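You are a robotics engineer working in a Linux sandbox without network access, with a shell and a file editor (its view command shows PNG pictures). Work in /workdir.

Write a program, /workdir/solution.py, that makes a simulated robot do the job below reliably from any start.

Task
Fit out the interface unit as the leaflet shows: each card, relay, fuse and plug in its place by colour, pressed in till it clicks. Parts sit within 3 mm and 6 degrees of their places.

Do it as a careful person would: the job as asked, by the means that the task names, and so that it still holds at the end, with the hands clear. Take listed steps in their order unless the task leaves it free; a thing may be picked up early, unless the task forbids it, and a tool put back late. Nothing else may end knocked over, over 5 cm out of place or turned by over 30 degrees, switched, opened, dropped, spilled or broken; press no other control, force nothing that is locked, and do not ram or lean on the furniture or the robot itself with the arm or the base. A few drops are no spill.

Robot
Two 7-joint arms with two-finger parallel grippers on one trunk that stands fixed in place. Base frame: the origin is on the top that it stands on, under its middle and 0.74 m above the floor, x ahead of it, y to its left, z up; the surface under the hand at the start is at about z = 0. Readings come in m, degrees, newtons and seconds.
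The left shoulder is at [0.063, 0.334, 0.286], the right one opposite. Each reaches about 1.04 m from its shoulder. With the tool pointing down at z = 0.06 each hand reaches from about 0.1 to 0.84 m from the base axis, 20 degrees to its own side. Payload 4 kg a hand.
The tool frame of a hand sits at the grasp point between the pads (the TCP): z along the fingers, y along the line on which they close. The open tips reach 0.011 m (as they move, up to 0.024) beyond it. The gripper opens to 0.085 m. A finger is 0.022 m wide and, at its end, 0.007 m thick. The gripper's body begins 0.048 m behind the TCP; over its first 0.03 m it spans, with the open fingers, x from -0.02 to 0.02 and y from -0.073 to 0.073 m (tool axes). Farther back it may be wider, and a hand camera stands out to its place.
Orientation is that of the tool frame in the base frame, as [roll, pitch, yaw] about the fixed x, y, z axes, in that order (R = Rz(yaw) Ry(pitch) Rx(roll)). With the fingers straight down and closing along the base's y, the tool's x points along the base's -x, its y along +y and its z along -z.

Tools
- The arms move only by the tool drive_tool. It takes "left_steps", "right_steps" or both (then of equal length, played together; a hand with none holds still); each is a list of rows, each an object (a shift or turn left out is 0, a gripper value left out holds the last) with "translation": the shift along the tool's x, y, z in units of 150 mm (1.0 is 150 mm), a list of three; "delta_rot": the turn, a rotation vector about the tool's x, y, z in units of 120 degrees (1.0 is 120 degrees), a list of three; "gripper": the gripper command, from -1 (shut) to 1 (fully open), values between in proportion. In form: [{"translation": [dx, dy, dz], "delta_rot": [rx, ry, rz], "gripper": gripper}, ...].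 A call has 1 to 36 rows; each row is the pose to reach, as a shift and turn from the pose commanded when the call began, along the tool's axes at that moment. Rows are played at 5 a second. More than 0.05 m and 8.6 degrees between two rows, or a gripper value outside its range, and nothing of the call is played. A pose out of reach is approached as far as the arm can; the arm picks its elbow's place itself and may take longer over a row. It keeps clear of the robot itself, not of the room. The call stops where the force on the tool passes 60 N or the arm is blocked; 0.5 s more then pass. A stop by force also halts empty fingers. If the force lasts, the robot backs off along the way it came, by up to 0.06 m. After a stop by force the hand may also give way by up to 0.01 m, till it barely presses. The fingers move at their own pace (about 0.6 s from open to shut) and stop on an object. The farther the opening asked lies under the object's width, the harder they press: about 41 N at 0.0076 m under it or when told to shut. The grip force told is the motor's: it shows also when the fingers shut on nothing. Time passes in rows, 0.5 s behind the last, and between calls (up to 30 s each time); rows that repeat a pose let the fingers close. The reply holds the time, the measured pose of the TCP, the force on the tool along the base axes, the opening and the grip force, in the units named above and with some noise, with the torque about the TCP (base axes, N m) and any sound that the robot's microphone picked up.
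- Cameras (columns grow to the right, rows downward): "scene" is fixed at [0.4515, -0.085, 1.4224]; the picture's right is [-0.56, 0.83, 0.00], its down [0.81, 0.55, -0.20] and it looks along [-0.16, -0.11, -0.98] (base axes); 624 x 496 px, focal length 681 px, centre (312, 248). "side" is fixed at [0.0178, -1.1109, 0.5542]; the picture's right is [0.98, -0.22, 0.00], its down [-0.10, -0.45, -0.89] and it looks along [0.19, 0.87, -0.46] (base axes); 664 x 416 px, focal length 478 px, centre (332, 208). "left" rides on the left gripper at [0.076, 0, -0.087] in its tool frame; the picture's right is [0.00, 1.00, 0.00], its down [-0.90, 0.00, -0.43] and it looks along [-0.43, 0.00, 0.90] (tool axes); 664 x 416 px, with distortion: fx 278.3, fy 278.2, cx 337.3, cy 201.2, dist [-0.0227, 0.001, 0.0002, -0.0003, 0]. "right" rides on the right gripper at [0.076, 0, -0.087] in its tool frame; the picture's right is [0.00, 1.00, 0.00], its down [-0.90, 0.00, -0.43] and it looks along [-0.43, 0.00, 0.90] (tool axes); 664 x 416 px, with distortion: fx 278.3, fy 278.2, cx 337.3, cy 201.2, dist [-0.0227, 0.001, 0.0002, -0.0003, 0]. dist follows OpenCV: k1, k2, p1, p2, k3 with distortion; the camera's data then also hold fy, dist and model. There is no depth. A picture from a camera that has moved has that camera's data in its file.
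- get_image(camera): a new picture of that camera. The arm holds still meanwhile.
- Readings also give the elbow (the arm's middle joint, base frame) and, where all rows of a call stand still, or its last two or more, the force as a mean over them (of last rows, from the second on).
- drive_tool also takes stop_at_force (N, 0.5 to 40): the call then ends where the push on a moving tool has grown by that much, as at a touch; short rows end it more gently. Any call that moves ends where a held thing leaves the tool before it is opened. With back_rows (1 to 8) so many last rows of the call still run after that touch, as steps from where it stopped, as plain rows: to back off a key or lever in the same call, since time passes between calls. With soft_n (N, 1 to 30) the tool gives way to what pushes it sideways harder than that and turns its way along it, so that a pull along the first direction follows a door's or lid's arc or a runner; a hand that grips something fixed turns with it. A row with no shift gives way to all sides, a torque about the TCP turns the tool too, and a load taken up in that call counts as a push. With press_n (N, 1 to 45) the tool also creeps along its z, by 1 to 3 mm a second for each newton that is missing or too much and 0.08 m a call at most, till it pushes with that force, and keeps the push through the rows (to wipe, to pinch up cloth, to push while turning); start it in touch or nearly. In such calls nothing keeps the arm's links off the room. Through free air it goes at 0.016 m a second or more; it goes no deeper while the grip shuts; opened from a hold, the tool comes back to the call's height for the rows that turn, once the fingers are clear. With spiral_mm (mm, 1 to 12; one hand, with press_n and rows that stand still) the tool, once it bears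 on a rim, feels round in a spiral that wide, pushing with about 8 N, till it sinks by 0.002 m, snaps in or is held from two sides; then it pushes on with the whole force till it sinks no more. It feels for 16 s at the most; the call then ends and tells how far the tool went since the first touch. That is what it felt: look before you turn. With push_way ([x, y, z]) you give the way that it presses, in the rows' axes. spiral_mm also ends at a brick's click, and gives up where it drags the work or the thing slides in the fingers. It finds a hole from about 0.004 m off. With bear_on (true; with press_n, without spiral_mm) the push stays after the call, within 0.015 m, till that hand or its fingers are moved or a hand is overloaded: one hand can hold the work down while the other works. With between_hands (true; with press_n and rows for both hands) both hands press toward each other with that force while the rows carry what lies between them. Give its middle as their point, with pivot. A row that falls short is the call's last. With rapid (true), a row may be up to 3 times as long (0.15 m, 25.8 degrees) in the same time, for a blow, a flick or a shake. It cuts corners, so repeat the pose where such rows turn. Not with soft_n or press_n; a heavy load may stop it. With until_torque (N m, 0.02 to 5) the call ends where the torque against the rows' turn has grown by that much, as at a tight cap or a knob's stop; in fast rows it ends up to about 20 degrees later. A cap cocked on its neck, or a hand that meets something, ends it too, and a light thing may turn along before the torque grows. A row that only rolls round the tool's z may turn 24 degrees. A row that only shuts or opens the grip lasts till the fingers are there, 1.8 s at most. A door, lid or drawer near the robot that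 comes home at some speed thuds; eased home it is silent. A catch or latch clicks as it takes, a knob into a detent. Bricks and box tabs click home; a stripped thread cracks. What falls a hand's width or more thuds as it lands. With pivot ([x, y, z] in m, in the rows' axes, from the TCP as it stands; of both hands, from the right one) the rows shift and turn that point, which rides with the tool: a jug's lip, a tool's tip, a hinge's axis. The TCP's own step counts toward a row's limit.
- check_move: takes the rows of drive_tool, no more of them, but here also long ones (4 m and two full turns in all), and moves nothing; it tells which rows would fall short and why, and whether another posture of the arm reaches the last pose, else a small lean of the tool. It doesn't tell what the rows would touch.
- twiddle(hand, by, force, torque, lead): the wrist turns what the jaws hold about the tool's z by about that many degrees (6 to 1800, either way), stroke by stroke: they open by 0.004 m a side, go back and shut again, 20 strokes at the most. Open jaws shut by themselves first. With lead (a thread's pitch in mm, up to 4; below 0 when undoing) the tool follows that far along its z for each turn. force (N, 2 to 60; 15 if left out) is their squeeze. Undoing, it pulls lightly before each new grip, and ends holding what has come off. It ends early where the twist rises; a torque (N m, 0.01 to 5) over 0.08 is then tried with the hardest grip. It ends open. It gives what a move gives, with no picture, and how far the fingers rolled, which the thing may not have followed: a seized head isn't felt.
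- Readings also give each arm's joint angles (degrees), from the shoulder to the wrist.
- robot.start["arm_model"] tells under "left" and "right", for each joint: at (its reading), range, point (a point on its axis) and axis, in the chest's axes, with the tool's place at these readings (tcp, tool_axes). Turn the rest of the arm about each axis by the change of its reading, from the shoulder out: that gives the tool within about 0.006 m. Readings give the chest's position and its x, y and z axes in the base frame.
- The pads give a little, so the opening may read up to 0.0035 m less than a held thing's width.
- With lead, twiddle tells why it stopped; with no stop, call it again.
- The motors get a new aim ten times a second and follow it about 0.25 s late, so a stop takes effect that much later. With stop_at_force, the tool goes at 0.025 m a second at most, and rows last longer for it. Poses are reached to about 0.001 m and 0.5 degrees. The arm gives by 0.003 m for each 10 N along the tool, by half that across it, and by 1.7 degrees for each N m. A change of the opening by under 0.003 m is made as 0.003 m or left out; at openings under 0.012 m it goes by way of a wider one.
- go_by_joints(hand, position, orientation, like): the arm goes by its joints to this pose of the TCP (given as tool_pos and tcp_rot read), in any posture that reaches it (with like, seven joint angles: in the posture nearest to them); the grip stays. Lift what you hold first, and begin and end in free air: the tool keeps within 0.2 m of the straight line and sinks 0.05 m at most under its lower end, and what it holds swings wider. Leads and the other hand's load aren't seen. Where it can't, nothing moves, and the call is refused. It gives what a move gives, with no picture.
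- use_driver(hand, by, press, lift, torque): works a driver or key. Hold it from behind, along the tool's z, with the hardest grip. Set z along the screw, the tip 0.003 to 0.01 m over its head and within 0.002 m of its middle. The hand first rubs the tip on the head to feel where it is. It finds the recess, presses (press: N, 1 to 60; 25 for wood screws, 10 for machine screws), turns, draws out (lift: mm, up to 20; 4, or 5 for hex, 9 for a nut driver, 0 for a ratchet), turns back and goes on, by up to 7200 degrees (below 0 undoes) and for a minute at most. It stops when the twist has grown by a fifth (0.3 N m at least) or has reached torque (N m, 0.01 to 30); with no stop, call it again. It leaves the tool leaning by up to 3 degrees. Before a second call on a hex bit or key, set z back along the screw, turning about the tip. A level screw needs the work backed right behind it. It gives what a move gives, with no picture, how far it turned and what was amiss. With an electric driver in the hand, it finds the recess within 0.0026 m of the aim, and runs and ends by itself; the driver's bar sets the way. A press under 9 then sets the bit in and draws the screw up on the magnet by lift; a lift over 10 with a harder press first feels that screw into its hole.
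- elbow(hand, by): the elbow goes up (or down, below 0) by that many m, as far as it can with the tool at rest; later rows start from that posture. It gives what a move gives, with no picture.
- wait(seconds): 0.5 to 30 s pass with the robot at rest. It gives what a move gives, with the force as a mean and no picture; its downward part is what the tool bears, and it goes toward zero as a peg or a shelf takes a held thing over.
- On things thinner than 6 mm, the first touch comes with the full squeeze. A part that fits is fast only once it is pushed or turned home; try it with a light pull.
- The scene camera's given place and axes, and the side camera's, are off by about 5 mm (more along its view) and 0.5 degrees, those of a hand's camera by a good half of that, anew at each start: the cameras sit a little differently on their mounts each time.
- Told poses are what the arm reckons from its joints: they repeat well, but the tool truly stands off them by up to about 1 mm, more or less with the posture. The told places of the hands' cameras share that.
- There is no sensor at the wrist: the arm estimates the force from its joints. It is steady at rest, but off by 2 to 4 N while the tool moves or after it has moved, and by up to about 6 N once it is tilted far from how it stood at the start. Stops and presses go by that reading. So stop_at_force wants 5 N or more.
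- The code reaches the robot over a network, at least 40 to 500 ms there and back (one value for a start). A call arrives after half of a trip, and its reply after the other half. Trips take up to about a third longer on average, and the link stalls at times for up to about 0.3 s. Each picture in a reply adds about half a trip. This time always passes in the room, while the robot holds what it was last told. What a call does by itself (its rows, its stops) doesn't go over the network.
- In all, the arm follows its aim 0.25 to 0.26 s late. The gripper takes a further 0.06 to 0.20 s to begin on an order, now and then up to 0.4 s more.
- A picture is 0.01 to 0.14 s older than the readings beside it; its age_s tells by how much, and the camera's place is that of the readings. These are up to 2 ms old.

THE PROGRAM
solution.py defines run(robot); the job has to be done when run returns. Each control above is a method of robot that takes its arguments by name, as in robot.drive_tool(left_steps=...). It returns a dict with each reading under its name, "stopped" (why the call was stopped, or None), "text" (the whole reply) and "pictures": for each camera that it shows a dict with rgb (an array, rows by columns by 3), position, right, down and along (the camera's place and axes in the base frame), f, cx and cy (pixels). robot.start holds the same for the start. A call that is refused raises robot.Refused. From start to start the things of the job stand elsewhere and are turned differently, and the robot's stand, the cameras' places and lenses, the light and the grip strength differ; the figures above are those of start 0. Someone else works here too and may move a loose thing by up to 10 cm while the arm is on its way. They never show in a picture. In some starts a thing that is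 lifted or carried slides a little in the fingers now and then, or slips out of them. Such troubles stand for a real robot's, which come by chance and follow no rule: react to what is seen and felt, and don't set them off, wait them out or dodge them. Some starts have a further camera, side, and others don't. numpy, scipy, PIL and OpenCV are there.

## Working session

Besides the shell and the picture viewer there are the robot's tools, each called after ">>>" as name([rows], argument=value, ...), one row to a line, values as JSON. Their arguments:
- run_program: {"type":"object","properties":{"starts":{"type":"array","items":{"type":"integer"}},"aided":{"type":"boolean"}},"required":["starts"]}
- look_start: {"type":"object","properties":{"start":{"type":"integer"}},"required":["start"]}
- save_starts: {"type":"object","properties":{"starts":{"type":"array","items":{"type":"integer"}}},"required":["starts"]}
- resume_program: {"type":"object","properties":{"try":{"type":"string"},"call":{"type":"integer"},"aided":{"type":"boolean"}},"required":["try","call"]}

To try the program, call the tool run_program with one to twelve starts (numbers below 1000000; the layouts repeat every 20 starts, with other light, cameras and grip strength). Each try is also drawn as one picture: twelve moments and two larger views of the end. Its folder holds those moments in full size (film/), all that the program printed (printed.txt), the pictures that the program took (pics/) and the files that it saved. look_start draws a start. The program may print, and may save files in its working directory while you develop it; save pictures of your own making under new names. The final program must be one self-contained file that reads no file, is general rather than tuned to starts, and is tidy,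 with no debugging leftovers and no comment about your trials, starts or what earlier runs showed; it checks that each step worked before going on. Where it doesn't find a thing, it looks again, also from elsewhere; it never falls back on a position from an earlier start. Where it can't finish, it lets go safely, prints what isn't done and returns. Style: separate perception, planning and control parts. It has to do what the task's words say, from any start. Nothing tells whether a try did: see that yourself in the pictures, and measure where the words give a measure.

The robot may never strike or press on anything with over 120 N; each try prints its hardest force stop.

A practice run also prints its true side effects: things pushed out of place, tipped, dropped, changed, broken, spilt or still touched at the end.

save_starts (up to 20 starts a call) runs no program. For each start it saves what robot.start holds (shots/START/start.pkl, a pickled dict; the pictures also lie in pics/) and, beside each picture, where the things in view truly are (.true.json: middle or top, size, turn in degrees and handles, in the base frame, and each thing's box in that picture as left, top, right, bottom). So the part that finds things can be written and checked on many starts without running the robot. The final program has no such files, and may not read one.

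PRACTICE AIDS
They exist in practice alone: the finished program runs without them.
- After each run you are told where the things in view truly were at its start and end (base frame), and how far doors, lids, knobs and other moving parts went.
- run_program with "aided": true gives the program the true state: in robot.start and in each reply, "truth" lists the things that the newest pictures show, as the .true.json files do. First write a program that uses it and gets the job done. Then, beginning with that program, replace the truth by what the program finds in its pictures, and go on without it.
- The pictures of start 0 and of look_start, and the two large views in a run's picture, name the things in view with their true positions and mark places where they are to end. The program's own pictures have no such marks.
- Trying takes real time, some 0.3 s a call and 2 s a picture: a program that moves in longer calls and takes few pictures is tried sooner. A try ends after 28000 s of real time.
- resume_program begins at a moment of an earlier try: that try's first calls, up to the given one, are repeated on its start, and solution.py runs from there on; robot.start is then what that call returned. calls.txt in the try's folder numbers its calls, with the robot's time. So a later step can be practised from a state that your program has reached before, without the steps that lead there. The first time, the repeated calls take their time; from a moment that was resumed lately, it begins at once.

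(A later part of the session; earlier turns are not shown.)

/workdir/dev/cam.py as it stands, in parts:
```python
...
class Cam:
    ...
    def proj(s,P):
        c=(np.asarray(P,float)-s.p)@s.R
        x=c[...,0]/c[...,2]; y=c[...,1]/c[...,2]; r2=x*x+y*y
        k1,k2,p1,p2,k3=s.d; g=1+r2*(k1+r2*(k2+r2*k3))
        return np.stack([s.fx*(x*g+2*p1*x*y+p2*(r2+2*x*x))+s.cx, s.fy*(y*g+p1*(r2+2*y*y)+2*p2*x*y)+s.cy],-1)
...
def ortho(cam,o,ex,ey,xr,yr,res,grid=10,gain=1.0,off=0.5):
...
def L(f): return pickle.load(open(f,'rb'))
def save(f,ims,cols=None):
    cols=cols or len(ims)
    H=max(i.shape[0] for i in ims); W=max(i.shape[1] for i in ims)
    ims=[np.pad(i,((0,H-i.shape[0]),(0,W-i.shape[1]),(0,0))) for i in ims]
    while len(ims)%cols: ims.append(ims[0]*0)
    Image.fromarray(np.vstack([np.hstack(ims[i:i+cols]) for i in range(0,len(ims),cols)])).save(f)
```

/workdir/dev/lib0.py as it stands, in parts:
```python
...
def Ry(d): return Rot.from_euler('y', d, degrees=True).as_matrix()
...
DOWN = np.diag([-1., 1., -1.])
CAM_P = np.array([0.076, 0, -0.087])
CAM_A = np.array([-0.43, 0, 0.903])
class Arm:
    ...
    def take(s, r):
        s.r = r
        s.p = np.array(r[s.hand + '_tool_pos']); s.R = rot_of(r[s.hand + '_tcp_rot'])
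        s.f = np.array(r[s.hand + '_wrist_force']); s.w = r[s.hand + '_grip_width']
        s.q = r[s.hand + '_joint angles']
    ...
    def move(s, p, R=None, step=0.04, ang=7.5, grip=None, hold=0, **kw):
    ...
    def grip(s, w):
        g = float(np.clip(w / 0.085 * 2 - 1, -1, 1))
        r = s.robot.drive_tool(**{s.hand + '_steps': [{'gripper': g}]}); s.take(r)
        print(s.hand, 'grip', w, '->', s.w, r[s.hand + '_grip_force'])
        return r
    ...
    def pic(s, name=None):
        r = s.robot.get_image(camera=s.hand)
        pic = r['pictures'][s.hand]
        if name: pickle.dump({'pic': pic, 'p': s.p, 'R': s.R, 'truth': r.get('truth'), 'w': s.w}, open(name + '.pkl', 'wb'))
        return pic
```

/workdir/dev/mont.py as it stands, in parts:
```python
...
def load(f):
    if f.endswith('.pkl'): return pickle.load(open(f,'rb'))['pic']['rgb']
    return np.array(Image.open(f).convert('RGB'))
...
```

View /workdir/view/a.png

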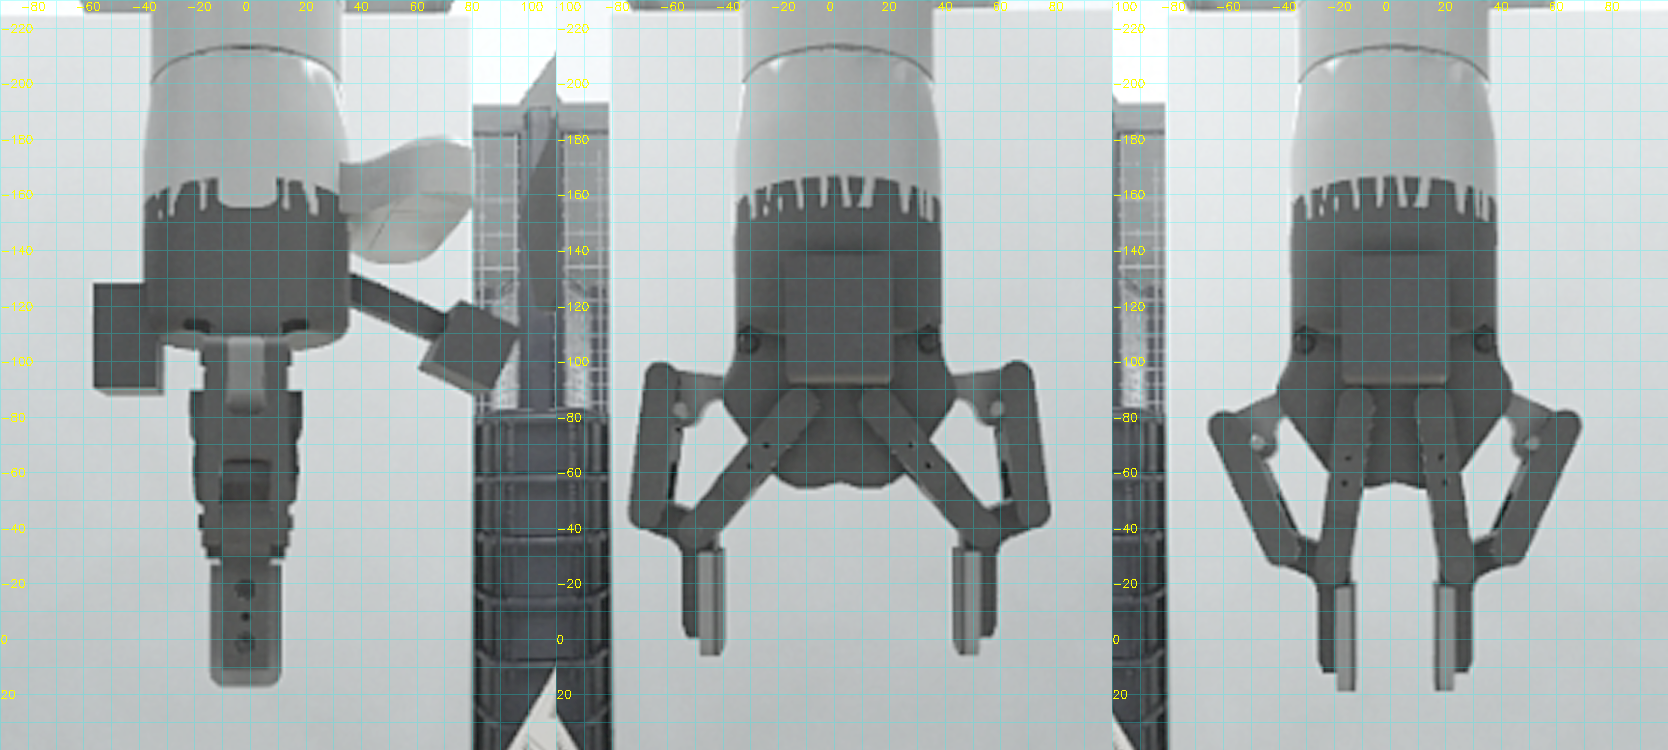

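```bash
cd /workdir/dev; python3 -c "
from cam import *
ims=[]
for n in ['u0','u1','u2','u4']:
    d=L(f'../runs/005_start2/{n}.pkl'); c=Cam(d['pic'])
    ims.append(ortho(c,[0.3,0,0.028],[0,-1,0],[-1,0,0],(-30,170),(-90,90),0.25,gain=1.3))
save('../view/a.png',ims,2)
"
```

```text
(no output)
```

View /workdir/view/a.png

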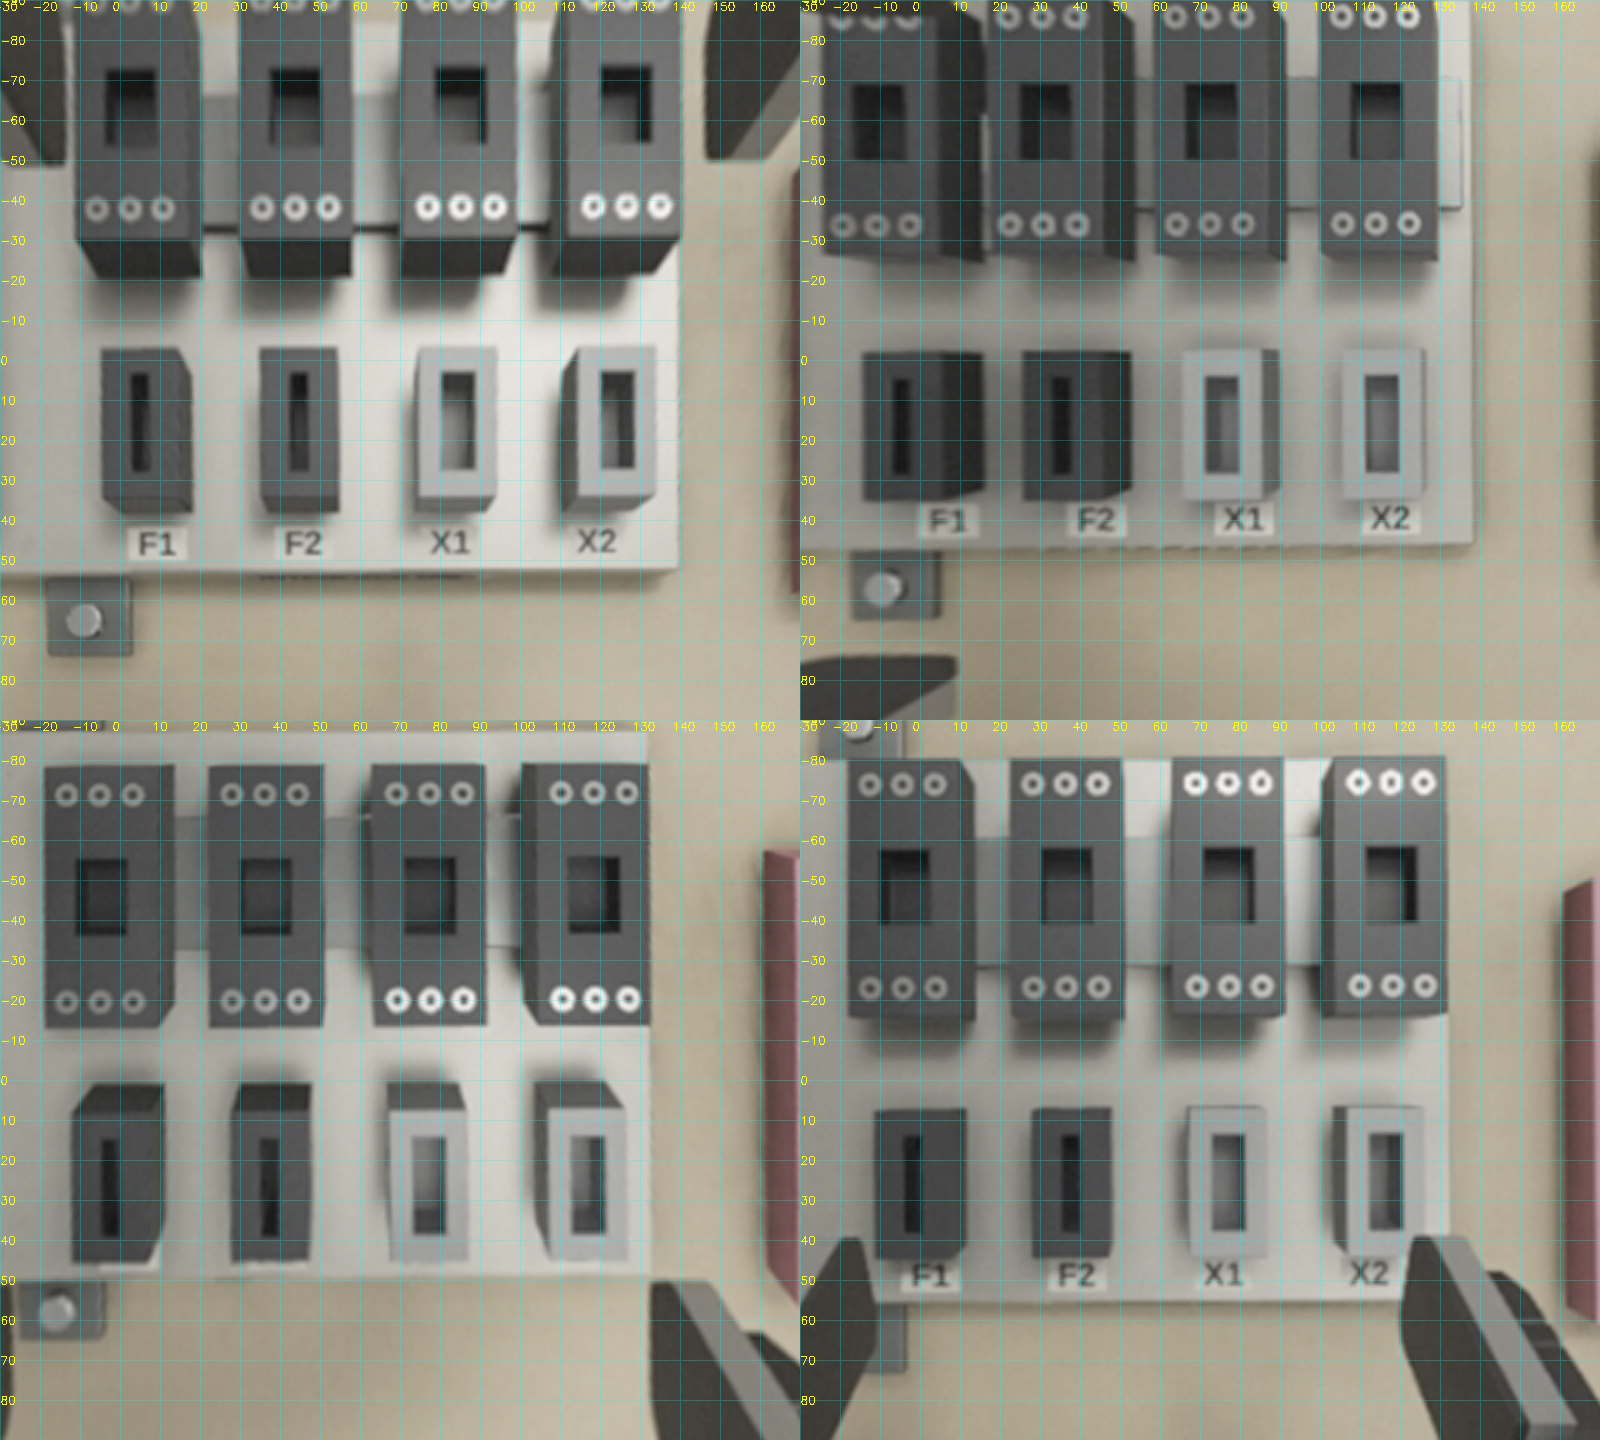

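```bash
cd /workdir/dev; cat > fit0.py <<'EOF'
from cam import *
from scipy.optimize import least_squares
from scipy.spatial.transform import Rotation as Rot
import copy
def rv(v): return Rot.from_rotvec(v).as_matrix()
def box(x0,x1,y0,y1,z0,z1): return np.array([[x0,y0,z0],[x1,y1,z1]],float)
def cbox(cx,cy,sx,sy,z0,z1): return box(cx-sx/2,cx+sx/2,cy-sy/2,cy+sy/2,z0,z1)
EI=[(a,a|b) for a in range(8) for b in (1,2,4) if not a&b]
def box_edges(b):
    c=np.array([[b[i&1,0],b[(i>>1)&1,1],b[(i>>2)&1,2]] for i in range(8)])
    return [(c[i],c[j]) for i,j in EI]
def rect(cx,cy,sx,sy,z):
    c=[np.array([cx+a*sx/2,cy+b*sy/2,z]) for a,b in ((-1,-1),(1,-1),(1,1),(-1,1))]
    return [(c[i],c[(i+1)%4]) for i in range(4)]
def circ(cx,cy,r,z,n=8):
    a=np.arange(n+1)*2*np.pi/n; r=r/np.cos(np.pi/n)
    c=np.c_[cx+r*np.cos(a),cy+r*np.sin(a),np.full(n+1,z)]
    return [(c[i],c[i+1]) for i in range(n)]
def blocked(eye,P,boxes,shrink=0.15):
    if len(boxes)==0: return np.zeros(len(P),bool)
    B=np.array(boxes); lo=B[:,0]+shrink; hi=B[:,1]-shrink
    d=(P-eye)[:,None,:]; d=np.where(abs(d)<1e-9,1e-9,d)
    t0=(lo-eye)/d; t1=(hi-eye)/d
    a=np.minimum(t0,t1).max(-1); b=np.maximum(t0,t1).min(-1)
    return ((a<b)&(a<1)&(b>0)).any(1)
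def finger_boxes(w):
    w=w*500; tip=19 if w<25 else 8
    out=[]
    for s in (-1,1):
        for b in (box(-14,14,w-3,w+17,tip-42,tip+4),box(-22,22,w-12,80,-110,tip-36)):
            b=b.copy(); b[:,1]=np.sort(b[:,1]*s); out.append(b)
    return out
def measure(img,uv,nrm,rng,minG=4):
    s=np.arange(-rng-1,rng+1.01,0.5); tan=np.c_[-nrm[:,1],nrm[:,0]]
    prof=0
    for t in (-1,0,1):
        q=(uv[:,None]+nrm[:,None]*s[None,:,None]+tan[:,None]*t-0.5).astype(np.float32)
        prof=prof+cv2.remap(img,q[...,0],q[...,1],cv2.INTER_CUBIC)/3
    g=np.linalg.norm(prof[:,2:]-prof[:,:-2],axis=-1)/np.sqrt(3); s=s[1:-1]
    pk=(g[:,1:-1]>=g[:,:-2])&(g[:,1:-1]>g[:,2:])
    sc=pk*np.sqrt(g[:,1:-1])*np.exp(-0.5*(s[1:-1]/(0.6*rng))**2)*(g[:,1:-1]>minG)
    i=sc.argmax(1)+1; k=np.arange(len(g))
    a,b,c=g[k,i-1],g[k,i],g[k,i+1]
    off=s[i]+0.5*0.5*(a-c)/np.minimum(a-2*b+c,-1e-6)
    return off,b*(sc.max(1)>0)
class Fit:
    """model(par)->list of (R,t(mm),edges,boxes) ; views: dict with pic,p,R,w"""
    def __init__(s,views,model,par,sig,viewsig=(0.3,0.05)):
        s.views,s.model,s.par=views,model,dict(par); s.sig=dict(sig)
        for i,v in enumerate(views):
            v['cam']=Cam(v['pic']); v['img']=v['pic']['rgb'].astype(np.float32)
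            for j,a in enumerate('xyzabc'):
                k=f"he{v.get('hand','')}{a}"; s.par.setdefault(k,0); s.sig.setdefault(k,4 if j<3 else 0.5)
                k=f'v{i}{a}'; s.par.setdefault(k,0); s.sig.setdefault(k,viewsig[j//3])
        s.p0=dict(s.par)
    def cam(s,i,par):
        v=s.views[i]; c=copy.copy(v['cam'])
        h=np.array([par[f"he{v.get('hand','')}{a}"]+par[f'v{i}{a}'] for a in 'xyzabc'])
        c.p=c.p*1000+v['R']@h[:3]; c.R=rv(v['R']@np.radians(h[3:]))@c.R
        return c
    def edges(s,par,i=None):
        return np.concatenate([np.array(e)@R.T+t for R,t,e,b in s.model(par,s.views[i])])
    def samples(s,i,step=4):
        c=s.cam(i,s.par); v=s.views[i]; objs=s.model(s.par,v); E=s.edges(s.par,i)
        front=((E-c.p)@c.R[:,2]>20).all(1)
        ln=np.linalg.norm(c.proj(E[:,0])-c.proj(E[:,1]),axis=1)
        n=np.where(front,np.clip((ln-2)/step,1,40),0).astype(int)
        idx=np.repeat(np.arange(len(E)),n); t=np.concatenate([(np.arange(k)+0.75)/(k+0.5) for k in n if k])
        P=E[idx,0]+(E[idx,1]-E[idx,0])*t[:,None]
        ok=~blocked((c.p-v['p']*1000)@v['R'],(P-v['p']*1000)@v['R'],v.get('fingers',finger_boxes)(v['w']))
        for R,tt,e,b in objs: ok&=~blocked((c.p-tt)@R,(P-tt)@R,b)
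        uv=c.proj(P); d=c.proj(P+(E[idx,1]-E[idx,0])*0.01)-uv; d/=np.linalg.norm(d,axis=1)[:,None]+1e-12
        ok&=(uv>8).all(1)&(uv<np.array(v['img'].shape[1::-1])-8).all(1)
        return idx[ok],t[ok],uv[ok],np.c_[-d[ok,1],d[ok,0]]
    def step(s,rng,free=None,quiet=False):
        obs=[]
        for i,v in enumerate(s.views):
            idx,t,uv,n=s.samples(i); off,g=measure(v['img'],uv,n,rng); k=g>0
            obs.append((idx[k],t[k],uv[k]+n[k]*off[k,None],n[k],np.minimum(g[k]/15,1)))
        keys=[k for k in s.sig if free is None or free(k)]
        def res(x):
            par=dict(s.par); par.update(zip(keys,x)); out=[]
            for i,(idx,t,uv,n,w) in enumerate(obs):
                E=s.edges(par,i); P=E[idx,0]+(E[idx,1]-E[idx,0])*t[:,None]
                out.append(((s.cam(i,par).proj(P)-uv)*n).sum(1))
            return np.concatenate(out)
        x=np.array([s.par[k] for k in keys],float); r0=res(x); W0=np.concatenate([o[4] for o in obs])
        J=np.array([(res(x+0.01*np.eye(len(x))[j])-r0)/0.01 for j in range(len(x))]).T
        pr=np.array([1/s.sig[k]**2 for k in keys]); x0=np.array([s.p0[k] for k in keys]); dx=0*x
        for it in range(15):
            r=r0+J@dx; W=W0/(1+(r/(0.2*rng))**2)**2
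            H=J.T@(J*W[:,None])+np.diag(pr); dx=np.linalg.solve(H,-J.T@(W*r0)-pr*(x-x0))
        s.par.update(zip(keys,x+dx)); s.sd=dict(zip(keys,np.sqrt(np.diag(np.linalg.inv(H)))))
        if not quiet: print('rng',rng,'n',len(r),'med',np.median(abs(r)).round(3))
    def show(s,f=lambda k:k[0]!='v'): print('  '.join(f"{k}={v:.2f}" for k,v in s.par.items() if f(k)))
    def draw(s,i,sc=3,crop=None):
        im=cv2.resize(s.views[i]['pic']['rgb'],None,fx=sc,fy=sc,interpolation=cv2.INTER_CUBIC)
        im=(255*(im/255.)**0.75).astype(np.uint8)
        idx,t,uv,n=s.samples(i,2.5)
        for p in uv: cv2.circle(im,(int((p[0]*sc-0.5)*16),int((p[1]*sc-0.5)*16)),10,(255,0,0),-1,cv2.LINE_AA,4)
        if crop is None:
            lo=np.maximum(uv.min(0)-12,0)*sc; hi=(uv.max(0)+12)*sc; crop=(lo[0],lo[1],hi[0],hi[1])
        return im[int(crop[1]):int(crop[3]),int(crop[0]):int(crop[2])]
def Rz(d): return Rot.from_euler('z',d,degrees=True).as_matrix()
EOF
cat > m_unit.py <<'EOF'
from fit0 import *
def model(p,v):
    B=[];E=[]
    for i in range(4):
        x=p['x0']+i*p['pitch']
        b=cbox(x,p['ry'],p['rw'],p['rl'],p['rz0'],p['rz']); B.append(b); E+=rect(x,p['ry'],p['rw'],p['rl'],p['rz'])+rect(x,p['ry'],p['rhw'],p['rhl'],p['rz'])
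        for a in (-1,0,1):
            for c in (-1,1): E+=circ(x+a*p['sdx'],p['ry']+c*p['sdy'],p['sr'],p['sz'],6)
        k='f' if i<2 else 'p'
        B.append(cbox(x,p['fy'],p[k+'w'],p[k+'l'],p['pz0'],p[k+'z'])); E+=rect(x,p['fy'],p[k+'w'],p[k+'l'],p[k+'z'])+rect(x,p['fy'],p[k+'hw'],p[k+'hl'],p[k+'z'])
    b=cbox(0,0,p['PL'],p['PW'],0,p['pz0']); B.append(b); E+=rect(0,0,p['PL'],p['PW'],p['pz0'])[:3]
    B.append(box(-145,-8,-62,62,0,112))
    return [(Rz(p['yaw']),np.array([p['X'],p['Y'],0]),E,B)]
par=dict(X=317,Y=12,yaw=-90,x0=12,pitch=40,ry=35,rw=27,rl=64,rz0=16,rz=33,rhw=12.5,rhl=18.5,sdx=8,sdy=25,sr=2.8,sz=33.5,fy=-37,fw=18,fl=37,fz=27,fhw=4.5,fhl=24.5,pw=18,pl=37,pz=27,phw=8.5,phl=24,PL=296,PW=136,pz0=10)
if __name__=='__main__':
    views=[L(f'../runs/005_start2/u{i}.pkl') for i in (0,1,2,3,4,5,6,12)]
    sig={k:5 for k in par if k not in ('Y','rz0')}
    F=Fit(views,model,dict(par,hex=3,hey=-3.5),sig)
    for r in (8,8,6,5): F.step(r,lambda k:k[:2]=='he' or k in('X','x0','yaw','rz','fz','pz','sz','fy'))
    for r in (5,4,3,2,2,1.5,1.5): F.step(r)
    F.show(); F.show(lambda k:k[0]=='v')
    save('../view/a.png',[F.draw(i,2.5) for i in (0,2,5,6)],2)
    pickle.dump(F.par,open('unit.par','wb'))
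EOF
time python3 m_unit.py
```

```text
rng 8 n 4320 med 1.965
rng 8 n 3314 med 1.47
rng 6 n 4030 med 1.059
rng 5 n 3792 med 0.962
rng 5 n 3764 med 0.458
rng 4 n 3535 med 0.392
rng 3 n 3348 med 0.335
rng 2 n 3095 med 0.294
rng 2 n 3093 med 0.27
rng 1.5 n 2915 med 0.216
rng 1.5 n 2890 med 0.216
X=316.83  Y=12.00  yaw=-89.96  x0=12.94  pitch=39.95  ry=36.30  rw=28.17  rl=63.75  rz0=16.00  rz=32.40  rhw=12.58  rhl=18.84  sdx=7.94  sdy=24.98  sr=2.78  sz=33.31  fy=-37.67  fw=20.27  fl=37.62  fz=26.39  fhw=4.01  fhl=22.69  pw=19.85  pl=37.74  pz=26.54  phw=7.35  phl=23.74  PL=298.38  PW=135.25  pz0=10.89  hex=4.60  hey=-4.31  hez=0.47  hea=-0.15  heb=0.34  hec=0.26
v0x=0.05  v0y=-0.06  v0z=-0.05  v0a=0.01  v0b=-0.00  v0c=0.01  v1x=0.03  v1y=-0.12  v1z=0.05  v1a=0.01  v1b=0.01  v1c=0.01  v2x=0.20  v2y=0.04  v2z=0.01  v2a=-0.00  v2b=0.02  v2c=-0.00  v3x=0.01  v3y=0.02  v3z=0.02  v3a=-0.00  v3b=0.00  v3c=-0.01  v4x=-0.21  v4y=0.03  v4z=0.06  v4a=-0.00  v4b=-0.02  v4c=-0.00  v5x=-0.06  v5y=0.06  v5z=-0.11  v5a=-0.01  v5b=-0.01  v5c=0.00  v6x=-0.13  v6y=-0.00  v6z=-0.07  v6a=0.00  v6b=-0.02  v6c=-0.00  v7x=0.13  v7y=0.03  v7z=0.09  v7a=-0.01  v7b=0.03  v7c=0.00
real	0m10.710s
user	0m11.087s
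sys	0m0.423s
```

View /workdir/view/a.png

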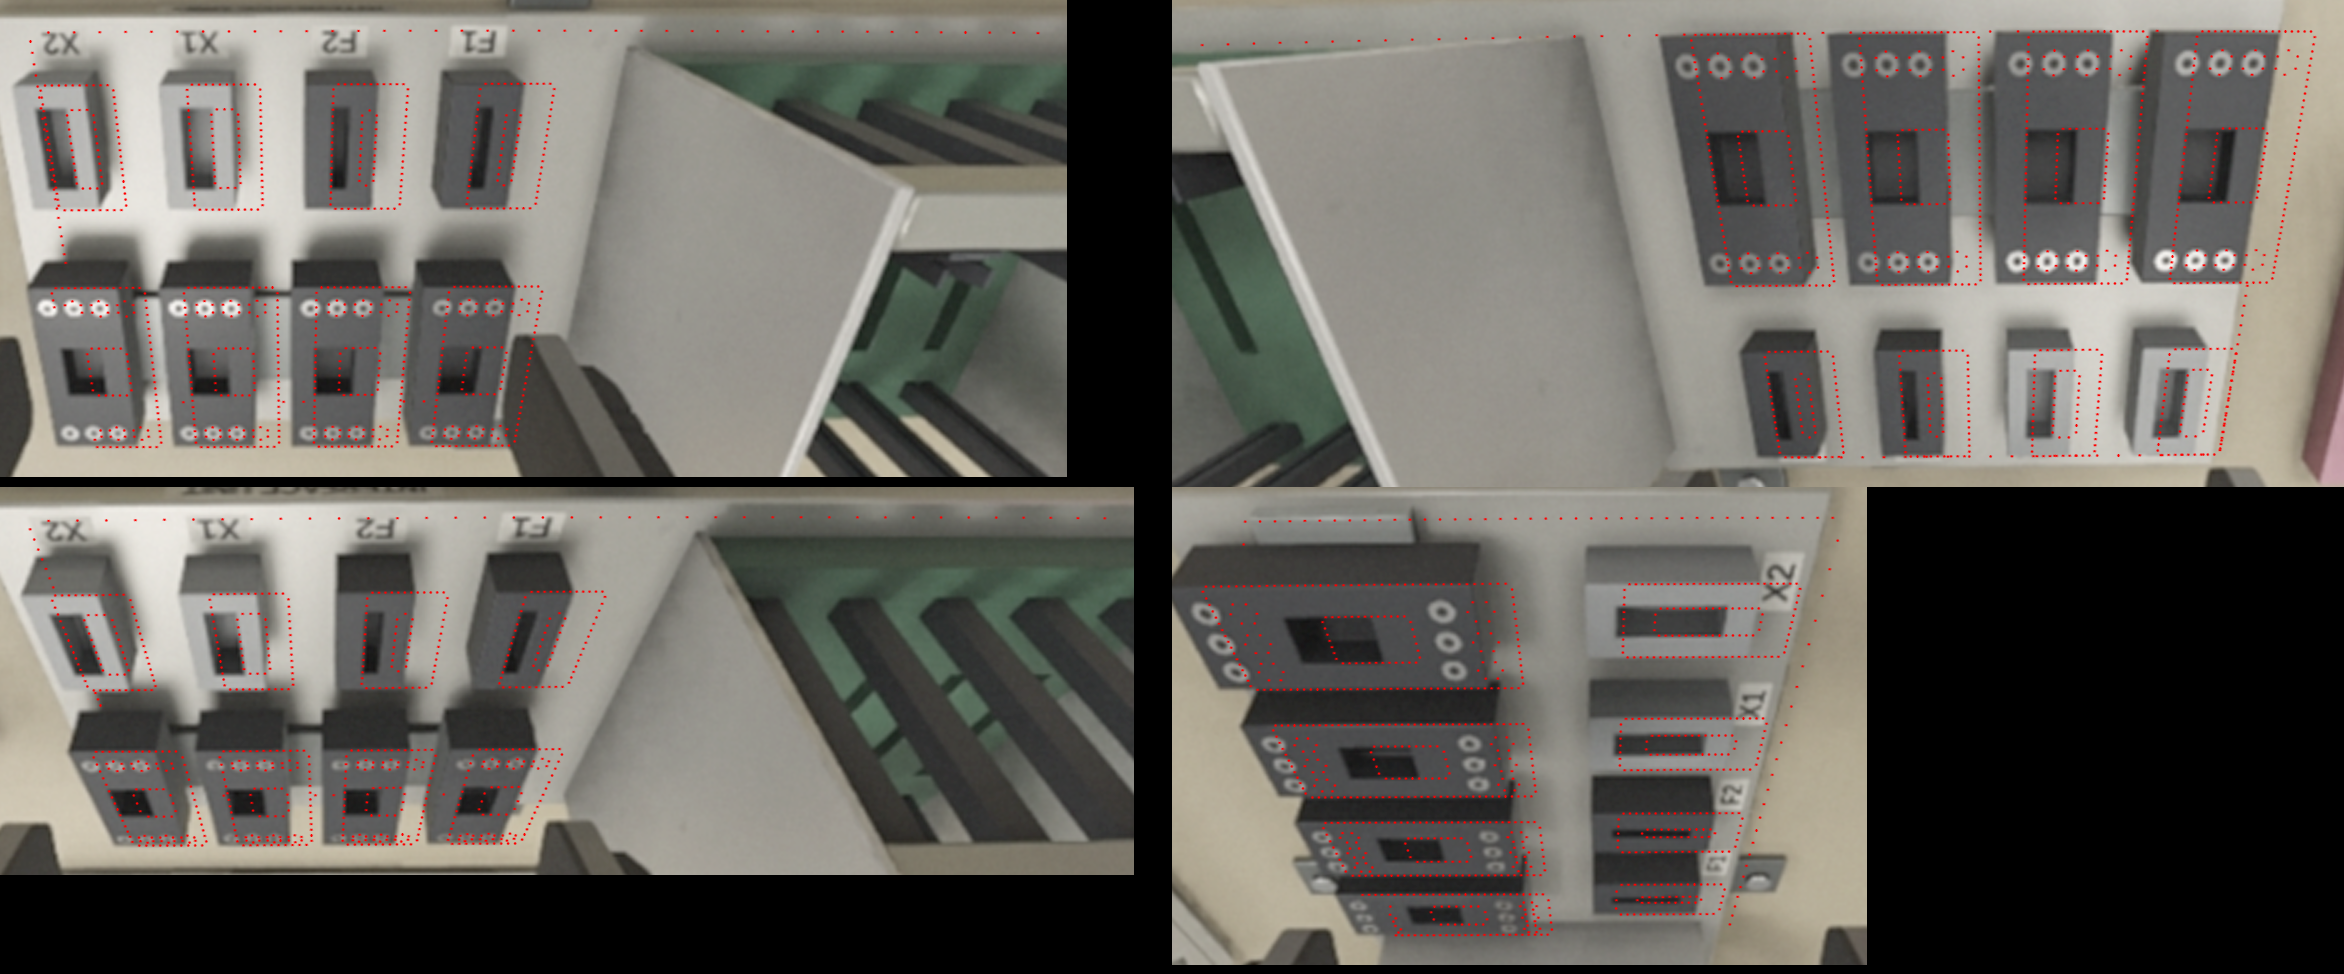

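```bash
cd /workdir/dev; sed -i "s/hey=-3.5/hey=3.7/; s/F.draw(i,2.5) for i in (0,2,5,6)/F.draw(i,1.8) for i in (0,2,5,6)/; s/'ry'/'ry'/; s/'pz0'\]), B.append/X/" m_unit.py; sed -i "s/PL=296,PW=136/PL=296,PW=143/" m_unit.py; python3 m_unit.py
```

```text
rng 8 n 4965 med 0.998
rng 8 n 3830 med 0.584
rng 6 n 4908 med 0.482
rng 5 n 4864 med 0.462
rng 5 n 4857 med 0.163
rng 4 n 4870 med 0.147
rng 3 n 4838 med 0.14
rng 2 n 4814 med 0.137
rng 2 n 4813 med 0.137
rng 1.5 n 4794 med 0.135
rng 1.5 n 4796 med 0.137
X=316.56  Y=12.00  yaw=-89.91  x0=13.02  pitch=39.89  ry=36.62  rw=27.78  rl=63.63  rz0=16.00  rz=32.21  rhw=12.70  rhl=18.74  sdx=7.98  sdy=24.94  sr=2.78  sz=33.18  fy=-37.19  fw=19.85  fl=37.61  fz=26.32  fhw=4.52  fhl=24.48  pw=19.77  pl=37.54  pz=26.27  phw=8.51  phl=24.45  PL=297.05  PW=142.92  pz0=9.97  hex=4.44  hey=3.76  hez=0.81  hea=-0.12  heb=0.36  hec=0.22
v0x=-0.08  v0y=-0.14  v0z=-0.11  v0a=0.02  v0b=-0.01  v0c=0.00  v1x=-0.04  v1y=0.35  v1z=0.24  v1a=-0.04  v1b=0.01  v1c=-0.00  v2x=0.38  v2y=-0.08  v2z=-0.10  v2a=0.01  v2b=0.03  v2c=-0.00  v3x=0.02  v3y=-0.00  v3z=0.00  v3a=-0.00  v3b=0.00  v3c=-0.00  v4x=-0.18  v4y=-0.06  v4z=0.24  v4a=0.00  v4b=-0.01  v4c=0.00  v5x=-0.10  v5y=-0.00  v5z=-0.12  v5a=-0.00  v5b=-0.02  v5c=0.01  v6x=-0.08  v6y=-0.01  v6z=-0.19  v6a=0.00  v6b=-0.01  v6c=-0.01  v7x=0.08  v7y=-0.04  v7z=0.05  v7a=0.01  v7b=0.02  v7c=0.00
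```

View /workdir/view/a.png

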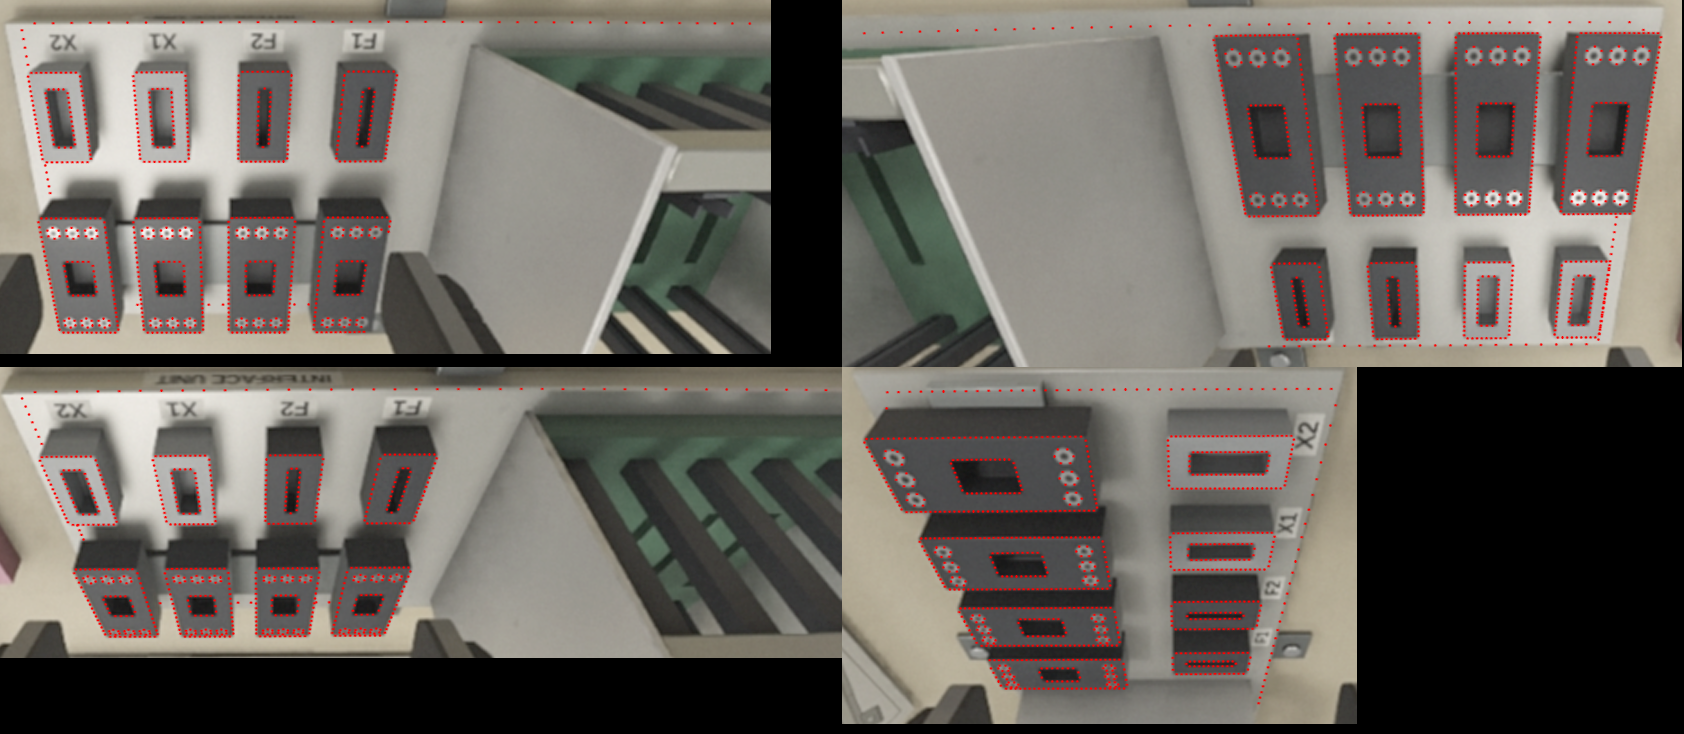

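```bash
cd /workdir/dev; cat >> cam.py <<'EOF'
def calcam(d,he):
    from scipy.spatial.transform import Rotation as Rot
    c=Cam(d['pic']); c.p=c.p+d['R']@np.array(he[:3])/1000; c.R=Rot.from_rotvec(d['R']@np.radians(he[3:])).as_matrix()@c.R; return c
HE2R=[4.44,3.76,0.81,-0.12,0.36,0.22]
EOF
python3 -c "
from cam import *
ims=[]
for n in ['u7','u8','u9','u11']:
    d=L(f'../runs/005_start2/{n}.pkl'); c=calcam(d,HE2R)
    ims.append(ortho(c,[0.3166,0.012,0.104],[0,-1,0],[-1,0,0],(-165,0),(-75,75),0.2,gain=1.6))
save('../view/a.png',ims,2)
"
```

```text
(no output)
```

View /workdir/view/a.png

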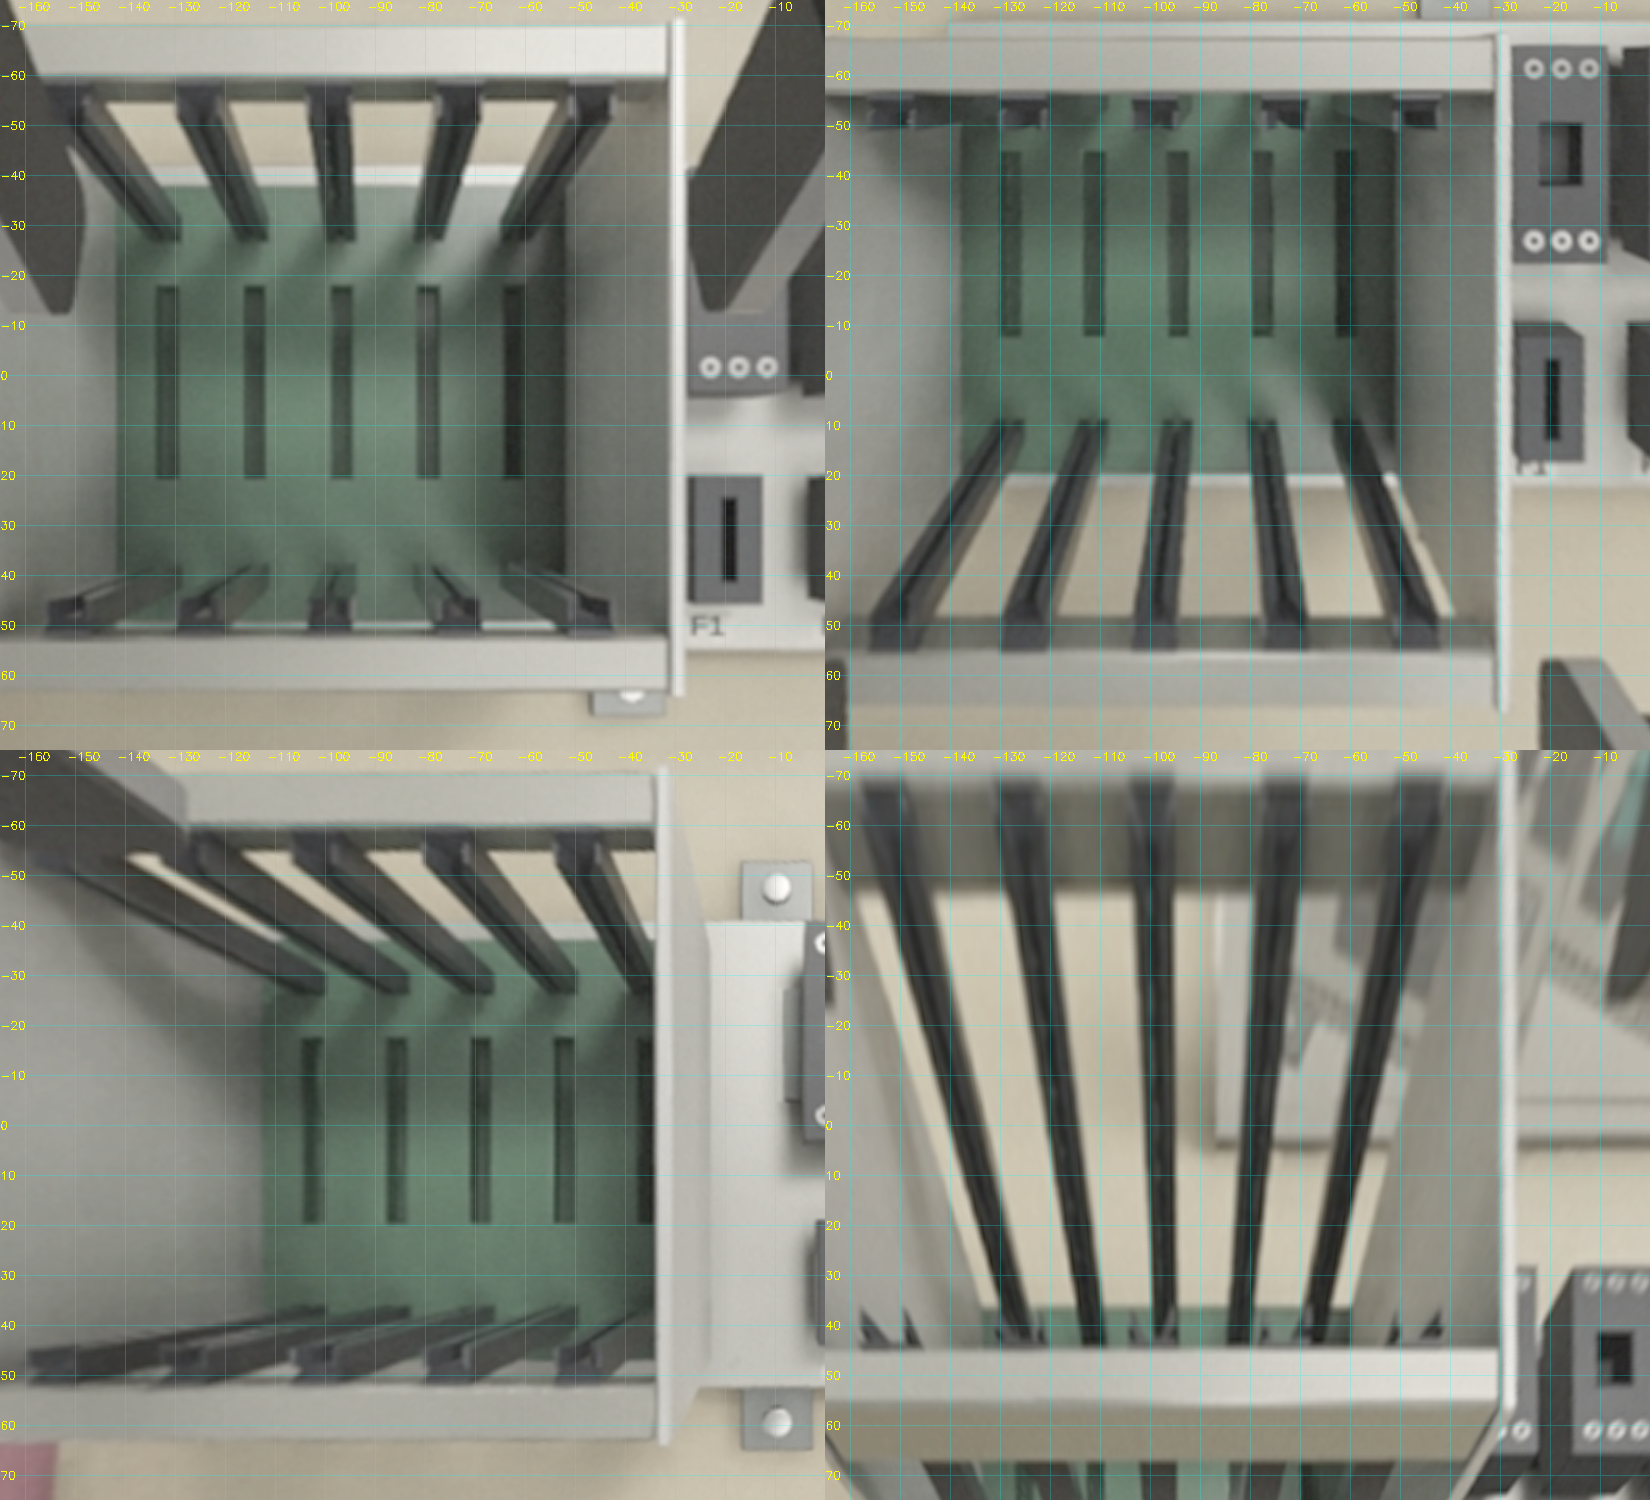

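```bash
cd /workdir/dev; cat > m_cage.py <<'EOF'
from fit0 import *
import m_unit
def model(p,v):
    (R,t,E,B),=m_unit.model(p,v); B=B[:-1]; E=E[:-3]
    cx=p['cx']
    for s in (-1,1):
        b=cbox(cx+s*p['wx'],0,p['wt'],p['wl'],p['pz0'],p['wz']); B.append(b); E+=box_edges(b)
        b=cbox(cx,s*p['by'],2*p['wx']-p['wt'],p['bw'],p['bz0'],p['bz']); B.append(b); E+=box_edges(b)
    for i in range(5):
        x=p['sx']+(i-2)*p['sp']
        E+=rect(x,0,p['sw'],p['sl'],p['slz'])
        for s in (-1,1):
            b=cbox(p['gx']+(i-2)*p['sp'],s*p['gy'],p['gw'],p['gl'],p['slz'],p['gz']); B.append(b); E+=[e for e in box_edges(b) if e[0][2]!=e[1][2]]
    E+=rect(p['PX'],0,p['PL'],p['PW'],p['pz0'])
    return [(R,t,E,B)]
par=pickle.load(open('unit.par','rb')); par={k:v for k,v in par.items() if k[0]!='v'}
par.update(cx=-98,wx=65.5,wt=2,wl=130,wz=111,by=59,bw=10,bz=110,bz0=98,sx=-98,sp=25,sw=6,sl=56,slz=18,gx=-98,gy=51,gw=6,gl=6,gz=98,PX=-8,PL=324,PW=148,Y=12,X=316.9)
if __name__=='__main__':
    views=[L(f'../runs/005_start2/u{i}.pkl') for i in range(13)]
    sig={k:5 for k in par if k not in ('Y','rz0','gz')}
    F=Fit(views,model,par,sig)
    for r in (6,6,5,4,3,2,2,1.5): F.step(r)
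    F.show()
    save('../view/a.png',[F.draw(i,1.6) for i in (7,9,11,12)],2)
    pickle.dump(F.par,open('cage.par','wb'))
EOF
time python3 m_cage.py
cat > exp3.py <<'EOF'
def go(a, p, R, like=None):
    kw = {} if like is None else {'like': like}
    try:
        r = a.robot.go_by_joints(hand=a.hand, position=list(map(float, p)), orientation=list(Rot.from_matrix(R).as_euler('xyz', degrees=True)), **kw)
    except a.robot.Refused as e:
        print('refused', e); return None
    a.take(r); print(a.hand, 'go', np.round(p, 3), np.round((a.p - p) * 1000, 1), a.q, r['stopped'], r['clock']); return r
def run(robot):
    L, R = Arm(robot, 'left'), Arm(robot, 'right')
    def snap(a, b, n):
        a.pic(n); d = pickle.load(open(n + '.pkl', 'rb')); d['other'] = (b.p, b.R, b.w); pickle.dump(d, open(n + '.pkl', 'wb'))
    # touch the table to find the tips
    for w in (0.085, 0.03, 0.011, 0.0):
        R.move([0.42, -0.45, 0.2], DOWN) if w == 0.085 else None
        R.grip(w); R.move([0.42, -0.45, 0.03], DOWN, hold=3)
        R.move([0.42, -0.45, 0.0], DOWN, step=0.001, stop_at_force=5); print('touch', w, R.p, R.f)
        R.move([0.42, -0.45, 0.04], DOWN)
    R.grip(0.085); R.move([0.42, -0.3, 0.3], DOWN)
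    # the left hand lifts a card; the right one looks at it
    T = Rz(-6 + 180) @ DOWN
    go(L, np.array([0.258, 0.354, 0.3]), T)
    L.move([0.258, 0.354, 0.2], T, hold=2); L.pic('c0')
    L.grip(0.04); L.move([0.258, 0.354, 0.131], T, step=0.02, hold=2, stop_at_force=10); L.pic('c1'); L.grip(0.0); L.pic('c2')
    L.move([0.258, 0.354, 0.3], T, step=0.02); L.pic('c3')
    L.move([0.33, 0.15, 0.36], Rz(180) @ DOWN)
    V = Rz(90) @ Ry(-64.5) @ DOWN
    go(R, np.array([0.33, 0.15, 0.30]) - V @ (CAM_A * 0.22 + CAM_P), V)
    for i, a in enumerate((0, 45, 90, 180)):
        go(L, np.array([0.33, 0.15, 0.36]), Rz(180 + a) @ DOWN); snap(R, L, f'cv{i}')
    R.move([0.33, -0.2, 0.3], V)
    go(L, np.array([0.258, 0.354, 0.3]), T)
    L.move([0.258, 0.354, 0.131], T, step=0.02, hold=2, stop_at_force=10); L.grip(0.04); L.move([0.258, 0.354, 0.3], T); L.grip(0.085)
    go(L, np.array([0.33, 0.3, 0.33]), Rz(-90) @ Ry(-64.5) @ DOWN)
    # the right hand lifts a relay and a plug; the left one looks
    V = Rz(-90) @ Ry(-64.5) @ DOWN
    for name, p in (('r', [0.332, -0.299, 0.058]), ('p', [0.268, -0.207, 0.047])):
        T = Rz(90) @ DOWN
        go(R, np.array([p[0], p[1], 0.25]), T); R.grip(0.05)
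        R.move(np.array(p) + [0, 0, 0.04], T, hold=2); R.pic(name + '0'); R.move(p, T, step=0.02, hold=2); R.grip(0); R.pic(name + '1')
        R.move([p[0], p[1], 0.25], T); R.pic(name + '2')
        R.move([0.33, -0.05, 0.3], T)
        L.move(np.array([0.33, -0.05, 0.27]) - V @ (CAM_A * 0.19 + CAM_P), V)
        for i, a in enumerate((0, -45, -90, -180)):
            go(R, np.array([0.33, -0.05, 0.3]), Rz(90 + a) @ DOWN); snap(L, R, f'{name}v{i}')
        L.move([0.33, 0.3, 0.33], V)
        go(R, np.array([p[0], p[1], 0.25]), T); R.move(np.array(p) + [0, 0, 0.02], T); R.move(p, T, step=0.005, stop_at_force=8); R.grip(0.05); R.move([p[0], p[1], 0.25], T)
EOF
cd ..; cat dev/lib0.py dev/exp3.py > solution.py
```

```text
rng 6 n 14383 med 0.292
rng 6 n 14446 med 0.226
rng 5 n 14202 med 0.197
rng 4 n 14096 med 0.184
rng 3 n 14049 med 0.175
rng 2 n 13805 med 0.166
rng 2 n 13810 med 0.164
rng 1.5 n 13608 med 0.16
X=319.35  Y=12.00  yaw=-89.93  x0=12.90  pitch=39.93  ry=33.97  rw=27.83  rl=63.71  rz0=16.00  rz=32.03  rhw=12.70  rhl=18.69  sdx=7.99  sdy=24.96  sr=2.79  sz=32.94  fy=-39.87  fw=19.69  fl=37.59  fz=26.11  fhw=4.50  fhl=24.42  pw=19.82  pl=37.64  pz=26.12  phw=8.48  phl=24.45  PL=323.07  PW=148.06  pz0=10.22  hex=4.36  hey=3.62  hez=0.69  hea=-0.15  heb=0.40  hec=0.22  cx=-98.79  wx=65.86  wt=-0.01  wl=131.63  wz=110.15  by=59.24  bw=9.25  bz=110.18  bz0=98.20  sx=-98.80  sp=25.35  sw=6.56  sl=68.44  slz=23.19  gx=-98.94  gy=50.37  gw=8.76  gl=7.01  gz=98.00  PX=-6.74
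real	0m32.622s
user	0m35.320s
sys	0m0.440s
```

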